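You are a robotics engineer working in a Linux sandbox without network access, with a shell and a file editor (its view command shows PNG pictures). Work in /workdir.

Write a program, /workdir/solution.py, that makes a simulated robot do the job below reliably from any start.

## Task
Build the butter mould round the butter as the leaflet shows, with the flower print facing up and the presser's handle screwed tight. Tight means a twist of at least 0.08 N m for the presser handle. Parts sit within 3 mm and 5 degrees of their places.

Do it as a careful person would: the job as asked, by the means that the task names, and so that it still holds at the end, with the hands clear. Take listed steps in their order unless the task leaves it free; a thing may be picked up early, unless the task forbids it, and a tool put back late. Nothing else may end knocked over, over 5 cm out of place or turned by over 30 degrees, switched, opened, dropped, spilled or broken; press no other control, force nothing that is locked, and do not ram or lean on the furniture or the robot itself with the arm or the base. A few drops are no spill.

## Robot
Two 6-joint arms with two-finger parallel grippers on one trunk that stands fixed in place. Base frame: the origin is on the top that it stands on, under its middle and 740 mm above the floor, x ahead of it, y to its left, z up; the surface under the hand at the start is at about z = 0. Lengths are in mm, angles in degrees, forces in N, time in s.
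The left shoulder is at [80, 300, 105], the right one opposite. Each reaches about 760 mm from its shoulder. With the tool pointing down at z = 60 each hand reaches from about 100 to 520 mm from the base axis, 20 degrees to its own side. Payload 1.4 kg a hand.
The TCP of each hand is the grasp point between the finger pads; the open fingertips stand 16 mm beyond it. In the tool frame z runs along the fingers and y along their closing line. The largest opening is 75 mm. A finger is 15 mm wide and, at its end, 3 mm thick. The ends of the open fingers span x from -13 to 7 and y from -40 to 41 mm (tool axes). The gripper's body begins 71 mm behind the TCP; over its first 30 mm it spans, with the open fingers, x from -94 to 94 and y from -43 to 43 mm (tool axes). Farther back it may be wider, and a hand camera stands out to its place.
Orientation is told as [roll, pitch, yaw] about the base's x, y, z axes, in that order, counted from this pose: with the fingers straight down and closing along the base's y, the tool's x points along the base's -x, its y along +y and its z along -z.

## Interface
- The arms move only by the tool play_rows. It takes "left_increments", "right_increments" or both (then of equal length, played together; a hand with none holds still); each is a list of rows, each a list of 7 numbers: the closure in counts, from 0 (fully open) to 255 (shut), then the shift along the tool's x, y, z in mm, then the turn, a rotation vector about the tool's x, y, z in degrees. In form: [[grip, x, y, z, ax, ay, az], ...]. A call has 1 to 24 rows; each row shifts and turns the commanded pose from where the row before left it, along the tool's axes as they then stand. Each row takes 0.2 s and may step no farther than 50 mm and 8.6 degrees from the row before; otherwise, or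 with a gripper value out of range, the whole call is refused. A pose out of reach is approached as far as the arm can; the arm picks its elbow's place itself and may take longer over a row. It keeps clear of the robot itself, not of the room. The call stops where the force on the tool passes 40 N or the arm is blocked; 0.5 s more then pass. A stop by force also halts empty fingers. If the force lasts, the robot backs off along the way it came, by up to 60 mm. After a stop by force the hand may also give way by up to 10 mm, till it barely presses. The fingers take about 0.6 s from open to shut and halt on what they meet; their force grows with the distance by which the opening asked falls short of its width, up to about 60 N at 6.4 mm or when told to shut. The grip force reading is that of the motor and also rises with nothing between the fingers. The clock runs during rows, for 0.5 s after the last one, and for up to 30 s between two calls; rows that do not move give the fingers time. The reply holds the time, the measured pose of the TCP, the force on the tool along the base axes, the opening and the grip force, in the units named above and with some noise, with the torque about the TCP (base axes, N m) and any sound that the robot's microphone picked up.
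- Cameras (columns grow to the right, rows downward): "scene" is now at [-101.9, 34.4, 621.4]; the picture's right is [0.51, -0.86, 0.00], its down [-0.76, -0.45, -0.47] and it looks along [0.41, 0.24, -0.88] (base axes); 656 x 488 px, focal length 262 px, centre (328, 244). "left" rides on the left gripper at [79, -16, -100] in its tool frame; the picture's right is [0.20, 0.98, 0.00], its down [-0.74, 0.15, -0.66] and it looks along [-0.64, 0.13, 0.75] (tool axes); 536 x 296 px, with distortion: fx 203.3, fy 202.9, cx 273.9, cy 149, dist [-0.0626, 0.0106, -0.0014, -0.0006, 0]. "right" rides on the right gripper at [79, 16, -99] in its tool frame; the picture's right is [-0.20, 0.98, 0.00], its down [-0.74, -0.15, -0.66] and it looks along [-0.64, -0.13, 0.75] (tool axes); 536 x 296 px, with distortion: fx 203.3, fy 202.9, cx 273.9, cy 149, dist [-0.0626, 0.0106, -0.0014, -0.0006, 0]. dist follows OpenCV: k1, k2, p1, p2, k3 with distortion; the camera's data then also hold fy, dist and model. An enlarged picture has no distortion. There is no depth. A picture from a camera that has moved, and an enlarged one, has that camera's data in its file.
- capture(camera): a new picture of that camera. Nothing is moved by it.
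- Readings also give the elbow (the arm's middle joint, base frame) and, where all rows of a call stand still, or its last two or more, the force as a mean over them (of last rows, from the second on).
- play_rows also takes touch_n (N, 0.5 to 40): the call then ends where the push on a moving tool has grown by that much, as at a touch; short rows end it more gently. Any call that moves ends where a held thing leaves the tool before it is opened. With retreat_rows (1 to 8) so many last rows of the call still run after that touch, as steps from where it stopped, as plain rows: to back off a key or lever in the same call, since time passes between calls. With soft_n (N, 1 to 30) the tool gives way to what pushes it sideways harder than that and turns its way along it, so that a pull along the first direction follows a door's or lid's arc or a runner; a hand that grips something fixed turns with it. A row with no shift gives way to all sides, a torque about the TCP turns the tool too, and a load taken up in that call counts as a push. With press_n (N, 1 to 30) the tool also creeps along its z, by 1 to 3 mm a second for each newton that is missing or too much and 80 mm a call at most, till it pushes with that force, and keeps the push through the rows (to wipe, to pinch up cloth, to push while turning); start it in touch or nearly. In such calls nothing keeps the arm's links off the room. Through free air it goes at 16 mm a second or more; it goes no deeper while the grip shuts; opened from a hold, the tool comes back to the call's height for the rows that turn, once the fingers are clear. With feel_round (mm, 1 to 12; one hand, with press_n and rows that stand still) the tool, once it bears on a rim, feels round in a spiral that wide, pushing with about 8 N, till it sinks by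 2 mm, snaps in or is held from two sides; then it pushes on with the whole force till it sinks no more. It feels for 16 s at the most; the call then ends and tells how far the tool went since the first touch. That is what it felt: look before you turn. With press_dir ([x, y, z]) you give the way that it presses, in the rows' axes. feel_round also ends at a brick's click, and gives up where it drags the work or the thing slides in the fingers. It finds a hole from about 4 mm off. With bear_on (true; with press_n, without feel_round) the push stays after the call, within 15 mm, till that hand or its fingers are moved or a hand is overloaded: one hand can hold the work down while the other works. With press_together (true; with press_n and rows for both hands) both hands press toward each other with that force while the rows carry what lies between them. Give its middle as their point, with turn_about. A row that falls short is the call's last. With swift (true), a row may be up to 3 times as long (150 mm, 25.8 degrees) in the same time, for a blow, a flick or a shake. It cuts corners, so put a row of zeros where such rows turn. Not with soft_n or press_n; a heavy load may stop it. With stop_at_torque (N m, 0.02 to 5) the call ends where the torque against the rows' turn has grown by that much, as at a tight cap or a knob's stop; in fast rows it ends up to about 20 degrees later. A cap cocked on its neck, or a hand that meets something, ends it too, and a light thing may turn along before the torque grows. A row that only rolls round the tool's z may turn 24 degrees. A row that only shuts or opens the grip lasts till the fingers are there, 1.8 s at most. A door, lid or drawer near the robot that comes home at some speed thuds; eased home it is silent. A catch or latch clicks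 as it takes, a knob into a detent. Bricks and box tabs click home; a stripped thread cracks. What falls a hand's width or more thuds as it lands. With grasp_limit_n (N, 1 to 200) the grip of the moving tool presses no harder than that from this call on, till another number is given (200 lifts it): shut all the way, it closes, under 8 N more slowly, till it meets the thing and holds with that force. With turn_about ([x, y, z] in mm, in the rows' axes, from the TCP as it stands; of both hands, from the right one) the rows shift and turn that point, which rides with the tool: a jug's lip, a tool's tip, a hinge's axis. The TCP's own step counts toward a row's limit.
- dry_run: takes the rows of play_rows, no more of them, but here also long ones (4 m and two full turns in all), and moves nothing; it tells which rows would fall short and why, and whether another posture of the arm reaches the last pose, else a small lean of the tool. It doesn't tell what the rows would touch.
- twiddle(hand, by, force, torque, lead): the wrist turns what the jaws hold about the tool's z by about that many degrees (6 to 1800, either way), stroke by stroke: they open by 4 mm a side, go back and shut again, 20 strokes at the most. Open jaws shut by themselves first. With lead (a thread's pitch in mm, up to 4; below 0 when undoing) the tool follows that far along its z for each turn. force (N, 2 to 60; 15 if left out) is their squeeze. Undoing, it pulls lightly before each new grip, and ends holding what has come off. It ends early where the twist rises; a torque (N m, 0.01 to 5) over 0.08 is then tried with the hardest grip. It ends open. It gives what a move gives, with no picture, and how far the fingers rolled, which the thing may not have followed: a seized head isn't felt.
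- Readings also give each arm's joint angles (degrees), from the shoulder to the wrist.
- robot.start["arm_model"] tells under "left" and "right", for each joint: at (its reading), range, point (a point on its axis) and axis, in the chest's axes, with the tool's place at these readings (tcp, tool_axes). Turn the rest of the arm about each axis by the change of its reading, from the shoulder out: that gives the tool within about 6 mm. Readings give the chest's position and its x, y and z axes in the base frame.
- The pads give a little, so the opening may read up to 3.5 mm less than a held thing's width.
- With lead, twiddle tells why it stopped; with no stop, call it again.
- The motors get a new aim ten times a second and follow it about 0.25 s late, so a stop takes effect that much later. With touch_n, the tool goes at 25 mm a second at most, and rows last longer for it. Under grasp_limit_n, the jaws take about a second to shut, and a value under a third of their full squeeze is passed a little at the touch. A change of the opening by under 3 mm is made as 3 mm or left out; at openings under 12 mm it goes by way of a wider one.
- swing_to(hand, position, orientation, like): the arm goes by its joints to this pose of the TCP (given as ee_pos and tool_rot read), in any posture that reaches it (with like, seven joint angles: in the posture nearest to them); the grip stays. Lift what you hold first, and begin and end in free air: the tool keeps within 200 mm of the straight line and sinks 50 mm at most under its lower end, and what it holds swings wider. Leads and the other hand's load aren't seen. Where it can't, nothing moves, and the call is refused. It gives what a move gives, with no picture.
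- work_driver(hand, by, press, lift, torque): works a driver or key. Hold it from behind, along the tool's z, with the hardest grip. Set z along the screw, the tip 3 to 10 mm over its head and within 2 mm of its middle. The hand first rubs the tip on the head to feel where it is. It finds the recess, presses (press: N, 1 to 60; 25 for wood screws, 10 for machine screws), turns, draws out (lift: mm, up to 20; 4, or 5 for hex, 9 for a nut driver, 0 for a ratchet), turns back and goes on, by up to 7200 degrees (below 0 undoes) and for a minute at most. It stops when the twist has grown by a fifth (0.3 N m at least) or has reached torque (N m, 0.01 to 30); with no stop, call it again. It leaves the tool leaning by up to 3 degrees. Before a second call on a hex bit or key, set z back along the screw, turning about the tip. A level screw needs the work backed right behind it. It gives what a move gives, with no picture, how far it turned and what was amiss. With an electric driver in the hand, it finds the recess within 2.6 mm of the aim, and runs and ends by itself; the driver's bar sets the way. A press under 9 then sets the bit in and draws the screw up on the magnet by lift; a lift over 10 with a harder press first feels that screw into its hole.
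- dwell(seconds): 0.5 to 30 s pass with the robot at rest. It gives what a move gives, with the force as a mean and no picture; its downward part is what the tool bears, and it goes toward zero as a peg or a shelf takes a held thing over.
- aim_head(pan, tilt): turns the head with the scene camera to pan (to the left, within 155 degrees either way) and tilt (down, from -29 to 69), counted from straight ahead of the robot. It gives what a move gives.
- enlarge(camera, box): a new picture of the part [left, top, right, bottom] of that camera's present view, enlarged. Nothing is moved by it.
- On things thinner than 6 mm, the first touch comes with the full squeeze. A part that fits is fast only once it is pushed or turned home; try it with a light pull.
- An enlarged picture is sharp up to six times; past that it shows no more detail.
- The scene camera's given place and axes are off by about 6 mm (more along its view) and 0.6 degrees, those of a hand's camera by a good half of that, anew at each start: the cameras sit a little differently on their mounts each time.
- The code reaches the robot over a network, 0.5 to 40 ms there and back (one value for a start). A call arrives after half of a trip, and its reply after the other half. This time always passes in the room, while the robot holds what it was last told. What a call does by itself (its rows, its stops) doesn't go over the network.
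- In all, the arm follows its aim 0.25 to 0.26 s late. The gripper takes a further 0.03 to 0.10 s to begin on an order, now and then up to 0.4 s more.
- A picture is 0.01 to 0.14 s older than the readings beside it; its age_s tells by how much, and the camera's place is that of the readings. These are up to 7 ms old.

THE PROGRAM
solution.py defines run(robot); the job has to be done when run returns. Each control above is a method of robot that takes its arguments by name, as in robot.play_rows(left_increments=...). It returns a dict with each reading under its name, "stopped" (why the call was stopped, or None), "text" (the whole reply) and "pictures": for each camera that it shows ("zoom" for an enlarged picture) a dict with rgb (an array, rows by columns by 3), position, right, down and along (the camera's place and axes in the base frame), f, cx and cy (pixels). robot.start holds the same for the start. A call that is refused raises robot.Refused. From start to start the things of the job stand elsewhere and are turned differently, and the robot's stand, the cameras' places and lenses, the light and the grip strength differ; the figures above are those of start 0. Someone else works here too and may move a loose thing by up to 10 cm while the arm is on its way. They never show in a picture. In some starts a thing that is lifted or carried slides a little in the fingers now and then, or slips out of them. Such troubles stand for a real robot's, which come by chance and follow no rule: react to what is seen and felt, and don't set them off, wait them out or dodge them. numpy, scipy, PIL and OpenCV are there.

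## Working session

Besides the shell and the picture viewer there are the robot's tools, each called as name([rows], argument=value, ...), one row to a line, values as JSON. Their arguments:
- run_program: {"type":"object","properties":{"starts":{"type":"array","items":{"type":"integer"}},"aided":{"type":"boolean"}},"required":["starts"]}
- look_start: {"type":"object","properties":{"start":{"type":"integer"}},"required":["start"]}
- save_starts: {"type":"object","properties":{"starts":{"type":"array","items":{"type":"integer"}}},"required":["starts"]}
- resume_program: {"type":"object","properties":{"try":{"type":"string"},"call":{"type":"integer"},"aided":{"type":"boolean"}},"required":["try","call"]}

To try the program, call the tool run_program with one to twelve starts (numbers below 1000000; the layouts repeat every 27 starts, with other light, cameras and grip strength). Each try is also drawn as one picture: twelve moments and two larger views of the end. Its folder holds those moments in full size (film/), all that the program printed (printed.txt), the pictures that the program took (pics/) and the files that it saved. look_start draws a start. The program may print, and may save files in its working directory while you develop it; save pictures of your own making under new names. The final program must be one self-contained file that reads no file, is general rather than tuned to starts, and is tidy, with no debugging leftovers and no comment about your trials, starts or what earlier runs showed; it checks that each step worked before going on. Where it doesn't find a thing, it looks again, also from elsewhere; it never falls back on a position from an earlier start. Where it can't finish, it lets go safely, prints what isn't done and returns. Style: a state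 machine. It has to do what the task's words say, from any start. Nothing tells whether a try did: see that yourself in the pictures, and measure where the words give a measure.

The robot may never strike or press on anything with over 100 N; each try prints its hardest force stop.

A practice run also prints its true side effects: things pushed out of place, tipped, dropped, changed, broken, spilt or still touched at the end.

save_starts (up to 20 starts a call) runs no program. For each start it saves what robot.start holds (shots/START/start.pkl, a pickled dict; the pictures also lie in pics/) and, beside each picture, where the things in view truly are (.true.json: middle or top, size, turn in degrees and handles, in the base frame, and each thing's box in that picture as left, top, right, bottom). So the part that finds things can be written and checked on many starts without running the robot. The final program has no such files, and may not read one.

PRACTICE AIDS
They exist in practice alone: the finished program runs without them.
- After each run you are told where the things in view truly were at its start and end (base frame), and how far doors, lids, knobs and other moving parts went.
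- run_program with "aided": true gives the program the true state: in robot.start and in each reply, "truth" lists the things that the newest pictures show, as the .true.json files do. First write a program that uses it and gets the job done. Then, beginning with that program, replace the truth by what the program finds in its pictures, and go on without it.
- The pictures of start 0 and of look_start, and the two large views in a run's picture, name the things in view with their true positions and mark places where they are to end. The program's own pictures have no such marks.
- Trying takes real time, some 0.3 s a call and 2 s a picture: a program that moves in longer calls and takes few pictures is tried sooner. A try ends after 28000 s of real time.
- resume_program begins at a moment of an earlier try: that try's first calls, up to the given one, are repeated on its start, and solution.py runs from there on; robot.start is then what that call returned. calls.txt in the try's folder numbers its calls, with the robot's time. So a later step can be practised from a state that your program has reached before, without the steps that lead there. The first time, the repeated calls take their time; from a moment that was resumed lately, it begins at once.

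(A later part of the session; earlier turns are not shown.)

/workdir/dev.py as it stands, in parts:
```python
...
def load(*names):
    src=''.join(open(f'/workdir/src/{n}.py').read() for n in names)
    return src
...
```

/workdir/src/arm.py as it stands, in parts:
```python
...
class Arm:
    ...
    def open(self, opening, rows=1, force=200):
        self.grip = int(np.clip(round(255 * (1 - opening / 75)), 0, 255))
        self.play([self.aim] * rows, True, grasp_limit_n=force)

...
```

```bash
cd /workdir && cat src/plan.py src/harness.py build.py
```

```text
# ---------------------------------------------------------------- planning grips and paths

Grip = namedtuple("Grip", "T width slack depth drop cost")
Node = namedtuple("Node", "goal T entry skew")
Leg = namedtuple("Leg", "name side grip spin goal place cost")
# The heights over its place at which a part has to find its way into, or on to, something.
GATES = {"plate": [7], "butter": [-1.5], "side": [8], "end": [68], "yoke": [30, 8], "presser": [8], "handle": [14]}
# The height of the line about which a part may be tipped on its way in, and by how many degrees at each height.
SKEW_IN = {"yoke": (22, [0, 8, 20], [6, 12, 22]), "end": (0, [30, 55, 68], [0, 3, 7])}
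SKEW_OUT = {"yoke": (36, [0], [25]), "butter": (24, [0, 30], [10, 20]), "plate": (6, [0, 10], [4, 12]),
            "presser": (8, [0, 10], [4, 12]), "side": (70, [0], [5]), "end": (62, [0], [5])}
CLEAR = 8.0


def hand_balls(side, opening):
    """Balls (x, y, z, radius) that fill the hand, in the tool's axes; the first are the points of the fingers' ends."""
    half, eye = opening / 2, -17 if side == "left" else 17
    tips = [(x, s * (half + y), z, 0) for z, back, front, inner, outer in np.linspace(FINGER[0], FINGER[1], TIPS // 8)
            for x in (back, front) for y in (inner, outer) for s in (-1, 1)]
    bones = [(x, s * (half + y), z, r) for z, back, y, r in ((-25, -33, 7.5, 9), (-45, -52, 13, 14))
             for x in np.linspace(back, -2, 4) for s in (-1, 1)]
    body = [(x, y, -71, 21) for x in (-78, -44, -10) for y in (-max(half + 12, 28), 0, max(half + 12, 28))]
    rest = [(-44, 0, z, 38) for z in (-110, -150, -190)] + [(85, eye, -112, 25), (55, eye, -112, 18), (20, 0, -112, 18)]
    return np.array(tips + bones + body + rest, float)


TIPS = 64
HAND = len(hand_balls("left", 0))
UNDERSIDE = np.array([(-78, 0, -71, 21), (-44, 0, -110, 38), (87, 0, -107, 25), (-33, 0, -25, 9)], float)
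ARM_BALLS = [np.array(b, float) for b in ([(0, 0, 264, 55), (0, 0, 190, 45)], [(-20, 0, z, 50) for z in (50, 120, 190, 252)],
                                          [(0, 0, 35, 42), (-30, 0, 74, 40), (-65, 0, 74, 40)])]


def pinch(top, width, depth, drop=0.0, xs=(0,), yaws=(0,), cost=0.0):
    """Grips at many leans about the closing line, with the fingertips this deep below a top face; they let go at the height drop."""
    grips = []
    for lean in range(-45, 66, 5):
        a = np.radians(lean)
        low = max(z * np.cos(a) + u * np.sin(a) for u, z in ((6.5, 6), (-6, 6), (-25, -20)))
        grips += [Grip(top @ shift(x, 0, low - depth) @ turn("z", yaw) @ turn("y", 180 - lean) @ shift(z=-10),
                       width, min(18, 75 - width), depth, drop, cost + (lean / 45) ** 2) for x in xs for yaw in yaws]
    return grips


TOP = {kind: shift(z=bulk[2]) for kind, bulk in BULK.items()}
GRIPS = {
    "plate": pinch(TOP["plate"], 50, 9.5) + pinch(TOP["plate"], 50, 9.5, xs=(-42, -21, 21, 42), cost=1.0),
    "butter": pinch(TOP["butter"], 47, 32),
    "side": pinch(TOP["side"], 12, 20, 1, (-75, 0, 75), (0, 180)) + pinch(TOP["side"], 12, 24, 1, (-88, 88), (0, 180), 1.5)
    + pinch(TOP["side"], 12, 9, 5, yaws=(0, 180), cost=9.0),
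    "end": pinch(TOP["end"], 11.4, 6.5, 0.5) + pinch(TOP["end"], 11.4, 6.5, 0.5, (-13, 13), cost=1.0)
    + pinch(TOP["end"], 11.4, 10, 9.5, cost=6.0) + pinch(TOP["end"], 58, 11, 14.5, yaws=(90,), cost=10.0),
    "yoke": pinch(TOP["yoke"], 14, 12, 1) + pinch(TOP["yoke"], 14, 12, 3, (-40, 40), cost=1.0),
    "presser": pinch(TOP["presser"], 50, 10, 5) + pinch(TOP["presser"], 50, 10, 5, (-42, -21, 21, 42), cost=1.0),
    "handle": [Grip(shift(z=35) @ turn("y", 180 - lean) @ shift(z=-6), 36, 18, 26, 0, (lean / 120) ** 2) for lean in range(-130, 131, 5)],
}


def fits(kind, grip):
    """Whether the open hand keeps clear of the part itself."""
    balls, planes = hand_balls("left", grip.width + 6), SHAPES[kind].planes
    return ((planes[..., :3] @ apply(grip.T, balls[:, :3]).T - planes[..., 3:]).max(1) > 0.7 * balls[:, 3] + 1).all()


def righting_grips(kind):
    """Grips from all sides, to stand a fallen part up; a side board that lies flat is too wide for all but those on a corner tooth."""
    x, y, z, _ = BULK[kind]
    middle, half = (shift(z=32), [51, 7, 10]) if kind == "yoke" else (centre(kind), [x, y, z / 2])
    grips = []
    for R in Rotation.create_group("O").as_matrix().round() if kind not in ("butter", "handle") else []:
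        along, across, up = np.abs(R.T @ half)
        if across < 31:
            xs = np.unique(np.clip([12 - along, 24 - along, 0, along - 24, along - 12], -max(along - 12, 0), max(along - 12, 0)))
            grips += pinch(middle @ pose(R) @ shift(z=up), 2 * across, min(2 * up - 2.2, 16), np.inf, xs, cost=1.0)[::2]
        if kind == "side" and R[0, 1] and R[1, 2]:
            for end in (-95.25, 95.25):
                for grip in pinch(shift(end, 0, 72) @ pose(R) @ shift(z=6), 9.5, 10, np.inf, cost=3.0):
                    outward = (grip._replace(T=shift(z=d) @ grip.T, slack=10) for d in np.arange(3, 7.6, 0.5))
                    grips += itertools.islice((g for g in outward if fits(kind, g)), 1)
    return [grip for grip in grips if fits(kind, grip)]


def way_in(kind, part, hold):
    """The direction from which the fingers slide on to a part, and how far they go past its outline."""
    tool = part @ hold
    tilt = tool[..., 2, 1:2]
    way = UP - tilt * tool[..., :3, 1] - 0.15 * np.abs(tilt) * tool[..., :3, 2]
    way = (way / np.linalg.norm(way, axis=-1, keepdims=True))[..., None]
    tips = apply(tool, [(6.5, 0, 16), (-6, 0, 16), (-25, 0, -10)])
    return way[..., 0], (apply(part, corners(kind)[::1 + 12 * (kind == "handle")]) @ way).max((-2, -1)) - (tips @ way).min((-2, -1))


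def skin(kind):
    """Balls that cover a carried thing."""
    x, y, z, r = BULK[kind]
    points = grid(np.linspace(-x, x, int(x / 8) + 1), np.linspace(-y, y, int(y / 12) + 1 + (y > 0)), [r, z / 2, z - r])
    return np.c_[points, np.full(len(points), r)]


class Solids:
    """Boxes with rounded outlines, each given as a pose and a bulk."""

    def __init__(self, solids):
        self.frames = np.array([inv(T) for T, _ in solids], np.float32)
        self.sizes = np.array([size for _, size in solids], np.float32)

    def gaps(self, centres):
        """From each point to the nearest solid."""
        p = centres.reshape(-1, 3).astype(np.float32) @ np.swapaxes(self.frames[:, :3, :3], 1, 2) + self.frames[:, None, :3, 3]
        x, y, z, r = self.sizes.T[..., None]
        u, v = np.abs(p[..., 0]) - x, np.abs(p[..., 1]) - y
        aside = np.hypot(np.maximum(u, 0), np.maximum(v, 0)) + np.minimum(np.maximum(u, v), 0) - r
        over = np.abs(p[..., 2] - z / 2) - z / 2
        gap = np.hypot(np.maximum(aside, 0), np.maximum(over, 0)) + np.minimum(np.maximum(aside, over), 0)
        return gap.min(0).reshape(centres.shape[:-1])


def body(less):
    """The arms' feet and shoulders and the mast, as the robot keeps clear of them, less a margin."""
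    solids = [(shift(*at[:2]), size) for at in MOUNT.values() for size in ((0, 71, 62, 45), (0, 0, 145, 47))]
    solids += [(np.eye(4), (0, 0, 52, 57)), (shift(41) @ turn("y", -21), (0, 0, 700, 23 + less))]
    return [(T, (x, y, z - less, r - less)) for T, (x, y, z, r) in solids]


BODY = Solids(body(0))


def from_upper_arm(upper, centres):
    own = (centres - upper[..., None, :3, 3]) @ upper[..., :3, :3]
    own[..., 2] -= np.clip(own[..., 2], 0, UPPER)
    return np.linalg.norm(own, axis=-1)


def own_gap(side, qs, balls):
    """How near the arm comes to where the robot, going by its readings, stops it short of its own body."""
    *links, tool = frames(side, qs)
    centres = apply(tool, balls[:HAND, :3])
    gaps = [np.minimum(BODY.gaps(centres), from_upper_arm(links[0], centres) - 48) - 0.65 * balls[:HAND, 3]]
    gaps += [BODY.gaps(apply(T, b[:, :3])) - 0.7 * b[:, 3] for T, b in zip(links[1:], ARM_BALLS[1:])]
    return np.concatenate(gaps, -1).min(-1)


class Room(Solids):
    """Everything that an arm has to keep clear of."""

    def __init__(self, world, leaving=()):
        self.world = world
        solids = [(world.pose(n), BULK[kind_of(n)]) for n in world.things()
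                  if n not in leaving and kind_of(n) != "leaflet" and world.parent[n] not in MOUNT]
        if "leaflet" in world.value:
            solids.append((world.pose("leaflet") @ shift(y=96) @ turn("x", 27) @ shift(y=-40), (215, 50, 305, 0)))
        if "presser" in world.things() and "presser" not in leaving and world.parent["presser"] not in MOUNT:
            solids.append((world.pose("presser"), (0, 0, 29, 6)))
        super().__init__(solids + body(10) + [(shift(z=-1000), (2000, 2000, 1000, 0))])

    def clearance(self, side, qs, balls):
        """For sets of joint readings: the gap of each of these balls in the tool's axes, then that of the arm, and last the own gap."""
        *links, _ = frames(side, qs + self.world.value[side + " joints"])
        centres = apply(self.world.tool_at(side, qs), balls[:, :3])
        gaps = np.minimum(self.gaps(centres), from_upper_arm(links[0], centres) - 35) - balls[:, 3]
        arm = np.concatenate([self.gaps(apply(T, b[:, :3])) - b[:, 3] for T, b in zip(links, ARM_BALLS)], -1)
        return np.c_[gaps, arm.min(-1), own_gap(side, qs, balls) - 3]


def strain(q):
    """The cost of a posture: nothing in the midst of the joints' ranges, without bound near their ends."""
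    room = leeway(q, 6)
    return np.where(room > 1.5, np.minimum(8 / np.maximum(room, 1), 8) ** 1.5 * 0.5, np.inf)


def leaning(world, side, T, pivot, step, room, daring=0.0):
    """Joint readings for the tool's pose T, leaned outward about a point as far as the wrist needs it."""
    outward = flat(*pivot[:2], np.degrees(np.arctan2(*(pivot - MOUNT[side])[1::-1])), pivot[2])
    qs = world.joints_for(side, outward @ turn("y", -step * np.arange(24)) @ inv(outward) @ T)
    return qs[np.argmax(np.minimum(leeway(qs, daring), room))]


def above(world, side, T, height):
    """Joint readings that hold the tool this much higher."""
    return leaning(world, side, shift(z=height) @ T, T[:3, 3] + height * UP, 3.0, 4.0)


def entering(world, side, skew, T, hold, height):
    """Joint readings, and their cost, that hold a part this much above the pose T, tipped as far as reach asks and fit allows."""
    pivot, heights, limits = skew or (0, [0], [0])
    skews = np.linspace(-1, 1, 21 if skew else 1) * np.interp(height, heights, limits)
    tools = shift(z=height) @ T @ shift(z=pivot) @ turn("x", skews) @ shift(z=-pivot) @ hold
    qs = world.joints_for(side, tools)
    costs = strain(qs) + np.abs(skews) / 3
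    if np.isfinite(costs.min()):
        return qs[costs.argmin()], costs.min()
    return leaning(world, side, tools[leeway(qs).argmax()], T[:3, 3] + height * UP, 0.25, 1.5, 6.0), np.inf


def find_path(world, side, start, end, balls):
    """Joint stops that lead from start to end clear of everything, by way of raised or folded postures if need be."""
    room = Room(world)
    ends = room.clearance(side, np.array([start, end]), balls).min(0)

    def detours(q):
        T = world.tool_at(side, q)
        raised = [above(world, side, T, h) for h in (25, 60, 130)]
        return [[], raised[:1], raised[:2], raised, raised[:2] + [folded(q)]]

    known = {}

    def cost(a, b):
        key = (*a, *b)
        if key not in known:
            qs = between(a, b, 2.5)
            gaps = room.clearance(side, qs, balls)
            steps = np.linalg.norm(np.diff(world.tool_at(side, qs)[:, :3, 3], axis=0), axis=1)
            tight = np.clip(1 - gaps.min(1) / 35, 0, 2) ** 2
            barred = (gaps < np.minimum(CLEAR, ends - 1.0)).any() or leeway(qs[1:]).min() < min(1, leeway(start), leeway(end)) - 1
            known[key] = steps.sum() + np.abs(b - a).max() * 3 + 12 * steps @ (tight[1:] + tight[:-1]) + 1e5 * barred
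        return known[key]

    arrivals = detours(end)
    paths = [[start, *out, *back[::-1], end] for out in detours(start) for back in arrivals]
    price, path = min(((sum(map(cost, p, p[1:])), p) for p in paths), key=lambda pair: pair[0])
    return path[1:] if price < 1e5 else None


def lookout(world, place, aside):
    """The arm, and its joint readings, whose camera best sees this place from above."""
    options = []
    for side in MOUNT:
        heading = np.degrees(np.arctan2(*(place - MOUNT[side])[1::-1]))
        qs = np.pad(grid(heading + np.arange(-30, 31, 10), np.arange(-40, 55, 5), np.arange(45, 135, 5)), ((0, 0), (0, 3))) + [0, 0, 0, 82, 0, 0]
        miss = np.linalg.norm(apply(world.tool_at(side, qs), [[-50, aside, 165]])[:, 0] - place, axis=1)
        miss += 1e3 * ((Room(world).clearance(side, qs, hand_balls(side, 75)).min(1) < 20) | (leeway(qs) < 2))
        miss += 3 * np.maximum(150 - world.tool_at(side, qs)[:, 2, 3], 0)
        options.append((miss.min(), side, qs[miss.argmin()]))
    return min(options)[1:]


def about(axis, degrees):
    return shift(*axis) @ turn("z", degrees) @ shift(*-axis)


def screw_sweep(world, side, tools, axis, margin=3):
    """How many degrees the tool can be turned clockwise round an upright axis."""
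    fine = leeway(world.joints_for(side, about(axis, -np.arange(0, 141, 10)) @ tools[..., None, :, :])) > margin
    return 10 * np.cumprod(fine, -1).sum(-1) - 10


def entry_of(world, name):
    """How far a part has to be lifted to come free."""
    return {"rack": 14, "base": GATES[kind_of(name)][0], "presser": 14}.get(world.parent[name], 4)


class Router:
    """Finds the cheapest way to bring a part to a goal: in one grip, or by setting it down to grip it anew."""

    def __init__(self, world, name, goals, failed, held, righting):
        self.world, self.name, self.kind, self.goals, self.failed = world, name, kind_of(name), goals, failed
        self.grips = GRIPS[self.kind] + (righting_grips(self.kind) if righting else []) + ([held] if held else [])
        self.holds, self.drops, self.prices = (np.array([getattr(g, field) for g in self.grips]) for field in ("T", "drop", "cost"))
        self.rests = [np.eye(4)] + (toppled(self.kind) if righting or self.kind == "handle" else [])
        self.spins = turn("z", np.array(SPINS.get(self.kind, [0, 180]), float))
        self.room = Room(world, [name])
        self.nodes = [Node(None, world.pose(name), entry_of(world, name), SKEW_OUT.get(self.kind))]
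        self.nodes += [Node(goal, T, GATES[self.kind][0], SKEW_IN.get(self.kind)) for goal, T in goals.items()]
        self.costs = np.array([self.reach(node) for node in self.nodes])
        self.checked = set()
        if held:
            start = 0, 0, list(MOUNT).index(world.parent[name]), len(self.grips) - 1
            self.costs[0] = np.inf
            self.costs[start] = 0
            self.checked.add(start)

    def reach(self, node):
        """Costs by the arms' reach alone, for each spin, arm and grip."""
        goal, T, entry, skew = node
        costs = np.full((len(self.spins), 2, len(self.grips)), np.inf, np.float32)
        parts = (T @ self.spins)[:, None]
        tools = parts @ self.holds
        rise = np.maximum(entry + CLEAR, way_in(self.kind, parts, self.holds)[1] + 5 + (self.drops if goal else 0))
        lowest = (tools[..., 2, :3] @ UNDERSIDE[:, :3].T - UNDERSIDE[:, 3]).min(-1) + tools[..., 2, 3]
        usable = (np.abs(tools[..., 2, 1]) < (0.9 if node is self.nodes[0] and self.kind != "handle" else 0.3)) & (lowest > 0) & (rise < 150)
        for s, side in enumerate(MOUNT):
            near = usable & (np.linalg.norm(tools[..., :2, 3] - MOUNT[side][:2], axis=-1) < 700)
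            lifted = tools[near]
            lifted[:, 2, 3] += rise[near]
            costs[:, s][near] = np.maximum(*(strain(self.world.joints_for(side, tool)) for tool in (tools[near], lifted)))
            for k, g in np.argwhere(near & (costs[:, s] > 0.5) & np.isfinite(self.drops)) if skew else []:
                costs[k, s, g] = max(entering(self.world, side, skew, parts[k, 0], self.holds[g], h)[1] for h in (0, rise[k, g]))
            if goal == "handle":
                onward = screw_sweep(self.world, side, shift(z=entry) @ tools, T[:3, 3])
                costs[:, s] += np.where(onward >= 40, 3 - np.minimum(onward, 120) / 40 + 30 * (1 + tools[..., 2, 2]), np.inf)
            costs[:, s] += 8 * tools[..., 2, 1] ** 2 + self.prices / 2
        return costs

    def check(self, n, k, s, g):
        """Add the cost of coming close to other things, to the robot's body, and to postures that have failed."""
        (goal, T, entry, skew), grip, side = self.nodes[n], self.grips[g], list(MOUNT)[s]
        part, skew = T @ self.spins[k], skew if np.isfinite(grip.drop) else None
        way, sunk = way_in(self.kind, part, grip.T)
        low = grip.drop if goal else 0
        qs = [entering(self.world, side, skew, shift(*h * (way - UP)) @ part, grip.T, h)[0]
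              for h in np.linspace(low, max(entry + CLEAR, low + sunk + 5), 3)]
        qs.append(above(self.world, side, shift(*sunk * way) @ part @ grip.T, 60))
        gaps = self.room.clearance(side, np.array(qs), hand_balls(side, grip.width + (6 if goal else grip.slack)))
        tips, rest, own = gaps[:3, :TIPS].min(), gaps[:3, TIPS:-1].min(), gaps[:, -1].min()
        barred = tips < (3 if goal and self.kind == "side" else 0.9) or rest < -6 or own < -3
        shun = sum(2.5 * np.exp(-np.sum((q - qs[0]) ** 2) / 200) for arm, q in self.failed if arm == side)
        self.costs[n, k, s, g] += np.inf if barred else 2 * max(0, 1 - rest / 15) ** 2 + max(0, -rest) + 0.4 * max(0, 15 - own) + shun
        self.checked.add((n, k, s, g))

    def add_rests(self, free):
        """Offer places on the table where the part may be set down."""
        for step in np.argwhere(np.isfinite(self.costs)).tolist():
            if tuple(step) not in self.checked:
                self.check(*step)
        spots = []
        for rest in self.rests if np.isfinite(self.costs[0]).any() else []:
            x, y, _ = np.ptp(apply(rest, corners(self.kind)), axis=0) / 2
            ring = np.c_[circle(0, 0, max(x, 40) + 20, 12), np.full(12, 60)]
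            area = grid(np.linspace(-x - 15, x + 15, 9), np.linspace(-y - 25, y + 25, 5), [0])
            period = 360 // len(self.spins) if rest[2, 2] > 0.9 else 360
            for place in grid(np.arange(120, 560, 45), np.arange(-630, 631, 45), range(0, period, 45 if self.kind == "handle" else 30)):
                T = flat(*place)
                if self.room.gaps(apply(T, area) + 22 * UP).min() > 15 and free(apply(T, area)):
                    spots.append((Node(None, T @ rest, 4, None), 1 - self.room.gaps(apply(T, ring)).min() / 60))
        spots = [spots[i] for i in np.random.default_rng(0).permutation(len(spots))[:1000]]
        self.nodes += [node for node, _ in spots]
        self.costs = np.array([*self.costs, *(self.reach(node) + 0.5 * crowding for node, crowding in spots)])

    def route(self, busy, most):
        """The first leg of the best route of at most so many legs."""
        first_rest = 1 + len(self.goals)
        for _ in range(400):
            costs = self.costs.min(1).reshape(len(self.nodes), -1)
            left = np.where(np.arange(len(self.nodes)) < first_rest, 0.0, np.inf).astype(np.float32)
            left[0], stages = np.inf, []
            for _ in range(most):
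                onward = costs + left[:, None]
                carry = onward.min(0)
                stages.append((onward, costs + carry))
                left[first_rest:] = stages[-1][1][first_rest:].min(1) + 3.0
            total = costs[0] + carry + np.repeat([0 if side == busy else 0.4 for side in MOUNT], len(self.grips))
            if not np.isfinite(total.min()):
                return None
            steps, n, hold = [], 0, total.argmin()
            for stage in range(most - 1, -1, -1):
                s, g = divmod(hold, len(self.grips))
                steps += [(m, self.costs[m, :, s, g].argmin(), s, g) for m in (n, stages[stage][0][:, hold].argmin())]
                n = steps[-1][0]
                if n < first_rest:
                    break
                hold = stages[stage - 1][1][n].argmin()
            unchecked = set(steps) - self.checked
            if not unchecked:
                (_, k, s, g), (n, j, _, _) = steps[:2]
                goal, T = self.nodes[n][:2]
                place = T @ self.spins[j] @ inv(self.spins[k])
                return Leg(self.name, list(MOUNT)[s], self.grips[g], self.spins[k], goal, place, total.min())
            for step in unchecked:
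                self.check(*step)
        return None


def choose_leg(world, names, goals, busy, free, failed, held=None):
    """The next move for any of these like parts toward any of these goals; the simplest routes are tried first."""
    legs = []
    for most, righting, enough in ((1, False, 6), (3, False, 18), (4, True, np.inf)):
        for name in names:
            router = Router(world, name, goals, failed, held, righting)
            if most > 1:
                router.add_rests(free)
            legs += filter(None, [router.route(busy, most)])
        if any(leg.cost < enough for leg in legs):
            return min(legs, key=lambda leg: leg.cost)
    return None


# ================================================================ development harness
import pickle, os, time, traceback
np.set_printoptions(precision=2, suppress=True, linewidth=200)
LOG = open("log.txt", "w")
os.makedirs("ov", exist_ok=True); os.makedirs("ck", exist_ok=True)
class Counted:
    def __init__(s, robot, n=0): s._r, s.n, s.t = robot, n, 0
    def __getattr__(s, k):
        v = getattr(s._r, k)
        if k in ("start", "Refused"): return v
        def call(**kw):
            s.n += 1; r = v(**kw); s.t = r.get("time_s", s.t)
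            if r.get("stopped"): trace("STOPPED", k, r["stopped"])
            if "out of reach" in r.get("text", ""): trace("STOPPED reach", r["text"].split("out of reach")[1][:150].replace("\n", " "))
            snd = r.get("sound") or r.get("sounds")
            if snd: trace("SOUND", snd)
            elif any(w in r.get("text", "") for w in ("hear", "sound", "thud", "click", "crack")): trace("TEXT", r["text"][-300:])
            if "truth" in r: log_truth(r["truth"])
            return r
        return call
KNOWN = []
SHORT = {"butter mould base": "base", "flower print plate": "plate", "chilled butter block": "butter", "grooved side board": "side", "end board": "end", "clamping yoke": "yoke", "presser plate": "presser", "presser handle": "handle"}
def log_truth(things):
    things = things["things"] if isinstance(things, dict) else things
    now = [(SHORT.get(t["name"], t["name"]), *map(int, t["centre"]), int(t["yaw"]), int(t["tilt"])) for t in things]
    new = [t for t in now if t not in KNOWN]
    names = [t[0] for t in now]
    KNOWN[:] = [t for t in KNOWN if t not in now and names.count(t[0]) < (2 if t[0] in ("side", "end", "yoke") else 1)][-30:] + now
    if new: trace(" TRUTH", *["%s(%d,%d,%d y%d t%d)" % t for t in new])
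ROBOT = None
def trace(*a):
    print(f"{ROBOT.n:4d} {ROBOT.t:5.0f}", *[f"{x:.2f}" if isinstance(x, (float, np.floating)) else x for x in a], file=LOG, flush=True)
def show(job, view, label, num=None):
    if isinstance(view, list):
        for k, v in enumerate(view): show(job, v, label, ROBOT.n - len(view) + 1 + k)
        return compare(job, label)
    num = num or ROBOT.n
    w = job.world; view.T = w.pose(view.camera); k = 1.5
    im = cv2.resize(view.rgb, None, fx=k, fy=k, interpolation=cv2.INTER_CUBIC)
    names = [n for n in w.things() if n not in SCENERY and np.linalg.norm(w.pose(n)[:3, 3] - view.T[:3, 3]) < (450 if view.camera != "scene camera" else 2000)]
    for n in names + ([kind_of(view.camera)] if label == "fingers" else []):
        s = Samples(w.shape(n), w.pose(n), view, w.surroundings(view, [n]), 7.0)
        if not len(s.edge): continue
        off, tr = s.offsets(w.pose(n), 2.5)
        for p, o, t in zip(s.pixels, off, tr):
            c = (0, 255, 0) if abs(o) < 0.8 and t > .3 else ((0, 200, 255) if t > .3 else (255, 0, 255))
            cv2.circle(im, tuple(np.round(((p + .5) * k - .5) * 16).astype(int).tolist()), 14, c, -1, cv2.LINE_AA, 4)
    cv2.putText(im, f"{num} {label}", (4, 16), 0, 0.55, (255, 255, 0), 2)
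    cv2.imwrite(f"ov/{num:04d}.jpg", im[..., ::-1], [cv2.IMWRITE_JPEG_QUALITY, 88])
def compare(job, label):
    base = [t for t in KNOWN if t[0] == "base"]; name = job.leg.name
    if base and job.leg.goal and name in job.world.value:
        B = job.world.pose("base"); yaw = yaw_of(B) + wrap(base[-1][4] - yaw_of(B), 180)
        est = apply(inv(B) @ job.world.pose(name), [0, 0, 14.5 if name == "presser" else BULK[kind_of(name)][2] / 2])
        d = [(est - apply(inv(flat(*base[-1][1:3], yaw, 3)), t[1:4]), t[5]) for t in KNOWN if t[0] == kind_of(name)]
        if d: e, tilt = min(d[-2:], key=lambda x: np.linalg.norm(x[0])); trace("  ERR", label, kind_of(name), e, "tilt", float(np.degrees(np.arccos(min(job.world.pose(name)[2, 2], 1)))), tilt)
class Saver(pickle.Pickler):
    def persistent_id(s, o):
        if o is ROBOT: return "ROBOT"
        if isinstance(o, type) and globals().get(o.__name__) is o: return o.__name__
class Loader(pickle.Unpickler):
    def persistent_load(s, k): return globals()[k]
def mark(job, state):
    trace("==", state.__name__, job.leg.name if job.leg else "")
    for v in [job.eyes.table, *job.eyes.lens.values()]:
        if v is not None: v.slopes = {}
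    if job.eyes.table is not None: job.eyes.table.maps = {k: job.eyes.table.maps[k] for k in ("table", "top")}; job.eyes.table.colour = None
    for v in job.eyes.lens.values(): v.colour = v.rgb = None
    for a in job.arms.values(): a.reply = {k: v for k, v in a.reply.items() if k != "pictures"}
    if state.__name__ in CHECKPOINTS:
        with open(f"ck/{ROBOT.n:04d}.pkl", "wb") as f: Saver(f).dump((job, state.__name__, ROBOT.n))
CHECKPOINTS = ("choose", "line_up", "push", "screw", "check", "grasp", "give_up", "carry", "recover", "regrip")
def run(robot):
    global ROBOT
    ROBOT = Counted(robot); t0 = time.time()
    try:
        if RESUME:
            job, state, ROBOT.n = Loader(open(RESUME, "rb")).load()
            job.run(getattr(job, ENTER or state))
        else:
            job = Job(ROBOT); job.run(job.wake)
    except Exception:
        trace(traceback.format_exc()); print(traceback.format_exc()[-600:])
    trace("END real", time.time() - t0, "cpu", time.process_time())
import sys,re,os
# build.py final | dev [checkpoint [state [extra.py]]]
src=''.join(open(f'/workdir/src/{n}.py').read() for n in 'head kin shape vision find parts arm world eyes plan job'.split())
a=sys.argv[1:]+[None]*4
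if a[0]=='final':
    src=''.join(l for l in src.splitlines(True) if not re.match(r'\s*(trace|show|mark)\(',l))
else:
    src+=open('/workdir/src/harness.py').read()+f"RESUME={a[1] and a[1]!='-' and os.path.abspath(a[1])!r}\nENTER={(a[2] if a[2]!='-' else None)!r}\n"+(open(a[3]).read() if a[3] else '')
open('/workdir/solution.py','w').write(src); compile(src,'solution.py','exec'); print(len(src.splitlines()),'lines')
```

```bash
cd /workdir
python3 - <<'E'
import pickle,glob
for n in range(0,27,2):
    s=pickle.load(open(f'shots/{n}/start.pkl','rb'))
    print(n,[s[k] for k in s if 'head' in k],s['pictures']['scene']['position'],round(s['pictures']['scene']['f']),end=' | ')
print(list(s))
E
cat tmp/rp.py | head -50; cat sub.py; cat tmp/x.py; cat sm.sh f.sh; ls runs | tail -20; df -h . | tail -1
```

```text
0 [[30.7, 61.7]] [-101.9   34.4  621.4] 262 | 2 [[3.1, 63.8]] [-95.3   3.5 619.1] 328 | 4 [[-2.4, 62.8]] [-94.   -2.8 620.2] 323 | 6 [[28.4, 60.5]] [-99.4  32.8 622.8] 279 | 8 [[23.2, 55.8]] [-91.5  29.4 628.7] 284 | 10 [[-23.9, 58.0]] [-94.2 -29.2 626. ] 293 | 12 [[21.8, 62.6]] [-98.4  24.7 620.4] 250 | 14 [[-13.6, 55.8]] [-87.5 -17.5 628.8] 334 | 16 [[13.3, 51.9]] [-83.3  18.  634. ] 328 | 18 [[-22.6, 53.7]] [-89.  -29.5 631.6] 262 | 20 [[-12.1, 56.6]] [-88.  -15.4 627.7] 299 | 22 [[5.3, 51.9]] [-81.5   7.2 634. ] 330 | 24 [[-8.0, 55.0]] [-85.3 -10.6 629.9] 266 | 26 [[37.8, 61.1]] [-106.1   41.9  622.1] 248 | ['stopped', 'text', 'time_s', 'left_ee_pos', 'left_tool_rot', 'left_force', 'left_torque', 'left_opening', 'left_finger_force', 'left_joint angles', 'left_elbow', 'right_ee_pos', 'right_tool_rot', 'right_force', 'right_torque', 'right_opening', 'right_finger_force', 'right_joint angles', 'right_elbow', 'chest position', 'chest axes', 'head pan, tilt', 'pictures',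 'arm_model']
# replay watches: rp.py KINDS RUNGLOB...   (env PATCH = python code applied after loading)
import os,sys,glob,json,re as _re
os.chdir('/workdir'); SRC=''.join(open(f'src/{n}.py').read() for n in 'head kin shape vision find parts arm world eyes plan job'.split())
for a,b in json.loads(os.environ.get('SUB','[]')): assert a in SRC,a; SRC=SRC.replace(a,b)
os.makedirs('/tmp/rp',exist_ok=True); H=open('src/harness.py').read(); os.chdir('/tmp/rp'); exec(SRC+H); os.chdir('/workdir')
from PIL import Image
def pic(f):
    d=json.load(open(f[:-4]+'.json')); d['rgb']=np.array(Image.open(f).convert('RGB')); return d
class Fake:
    n=0;t=0;dir=None
    class Refused(Exception): pass
    def capture(s,camera): s.n+=1; return {'pictures':{camera:pic(s.files[s.n])}}
    def enlarge(s,camera,box): s.n+=1; return {'pictures':{'zoom':pic(s.files[s.n])}}
def files(d):
    ns=[int(l.split()[0]) for l in open(d+'/calls.txt') if 'capture' in l or 'enlarge' in l]
    fs=[f for f in sorted(glob.glob(d+'/pics/*.png'),key=lambda f:int(f.split('/')[-1].split('_')[0]))]
    return dict(zip(ns[::-1],fs[::-1]))
ROBOT=Fake(); VERB=int(os.environ.get('V',0)); OUT=[]
def trace(*a):
    if a[0]=='  ERR': OUT.append(a[3])
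    if VERB: print(ROBOT.n,*[f"{x:.2f}" if isinstance(x,(float,np.floating)) else x for x in a])
draw_=show
def show(job,v,label,num=None):
    if VERB and isinstance(v,list):
        os.chdir('/tmp/rp'); [draw_(job,x,label,ROBOT.n-len(v)+1+k) for k,x in enumerate(v)]; os.chdir('/workdir')
    if isinstance(v,list): compare(job,label)
def known(log,n):
    KNOWN.clear()
    for l in log:
        if ' TRUTH ' in l and int(l.split()[0])<=n:
            now=[(m[0],*map(int,m[1:])) for m in _re.findall(r"(\w+)\((-?\d+),(-?\d+),(-?\d+) y(-?\d+) t(\d+)\)",l)]
            KNOWN[:]=[t for t in KNOWN if t[0] in('side','end','yoke') or t[0] not in [x[0] for x in now]]+now
def tryw(job):
    try: job.watch()
    except Setback as e: print("setback",ROBOT.dir,ROBOT.n,e)
def load_ck(d,n):
    ROBOT.files=files(d); ROBOT.dir=d; job,state,ROBOT.n=Loader(open(f'{d}/ck/{n:04d}.pkl','rb')).load(); return job
if __name__=='__main__':
  for kind in sys.argv[1].split(','):
    E=[]
    for d in [d for g in sys.argv[2:] for d in sorted(glob.glob(f'runs/{g}*'))]:
        log=open(d+'/log.txt').read().splitlines(); job=None
        for l in log:
            w=l.split()
            if w[2:4]==['==','line_up'] and w[4]==kind and job is None: job=load_ck(d,int(w[0])); OUT.clear()
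            elif job and w[2]=='watch': ROBOT.n=int(w[0])-3; known(log,int(w[0])); job.gripping=lambda:True; tryw(job)
            elif job and w[2]=='==':
                if OUT and w[3]!='recover': E.append(OUT[-1]); VERB and print(d,w[0],OUT[-1])
                job=None
    E=np.array(E); print(kind,len(E),'mean',E.mean(0),'rms',np.sqrt((E**2).mean(0)),'worst x',np.sort(np.abs(E[:,0]))[-4:],'y',np.sort(np.abs(E[:,1]))[-3:])
def sub(f,a,b):
    f='/workdir/src/'+f+'.py' if '/' not in f else f
    s=open(f).read(); assert s.count(a)==1,(f,a,s.count(a)); open(f,'w').write(s.replace(a,b))
def between(f,a,b,new):
    f='/workdir/src/'+f+'.py'; s=open(f).read(); assert s.count(a)==1,(f,a,s.count(a)); i=s.index(a); j=s.index(b,i+1) if b else len(s)
    open(f,'w').write(s[:i]+new+s[j:])
PATIENCE=4
#!/bin/bash
# sm.sh RUN... : one summary per run
for r in "$@"; do for d in runs/$r*; do echo "## ${d#runs/}: $(grep -c "pushed [1-3]" $d/log.txt) wig; $(grep ' LEG ' $d/log.txt | awk '{printf "%s%s ", substr($4,1,2), ($0 ~ /None/ ? "~" : "")}')"; grep 'SETBACK\|STOPPED\|SOUND\|TEXT\|Error' $d/log.txt | sed 's/  */ /g; s/\[ /[/g' | awk '{k=$0; sub(/^ *[0-9]+ [0-9]+/,"",k); if(k!=p) print $1 k; p=k}' | cut -c1-130 | head -${N:-8}; done; done
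#!/bin/bash
# f.sh RUN from to PATTERN [width]
echo "# $1"; grep -v ' travel \| == \| dry ' runs/$1/log.txt | awk -v a=$2 -v b=$3 '($1+0>=a && $1+0<=b)' | sed 's/  */ /g; s/\[ /[/g; s/np.float64//g' | grep "$4" | cut -c1-${5:-150}
030_start40
030_start43
030_start60
031_start0
032_start0
033_start50
033_start51
033_start52
033_start81
033_start82
033_start83
033_start84
033_start85
033_start86
033_start88
033_start89
033_start90
034_start81
034_start84
034_start85
/dev/vda        252G   14G   68G  18% /
```

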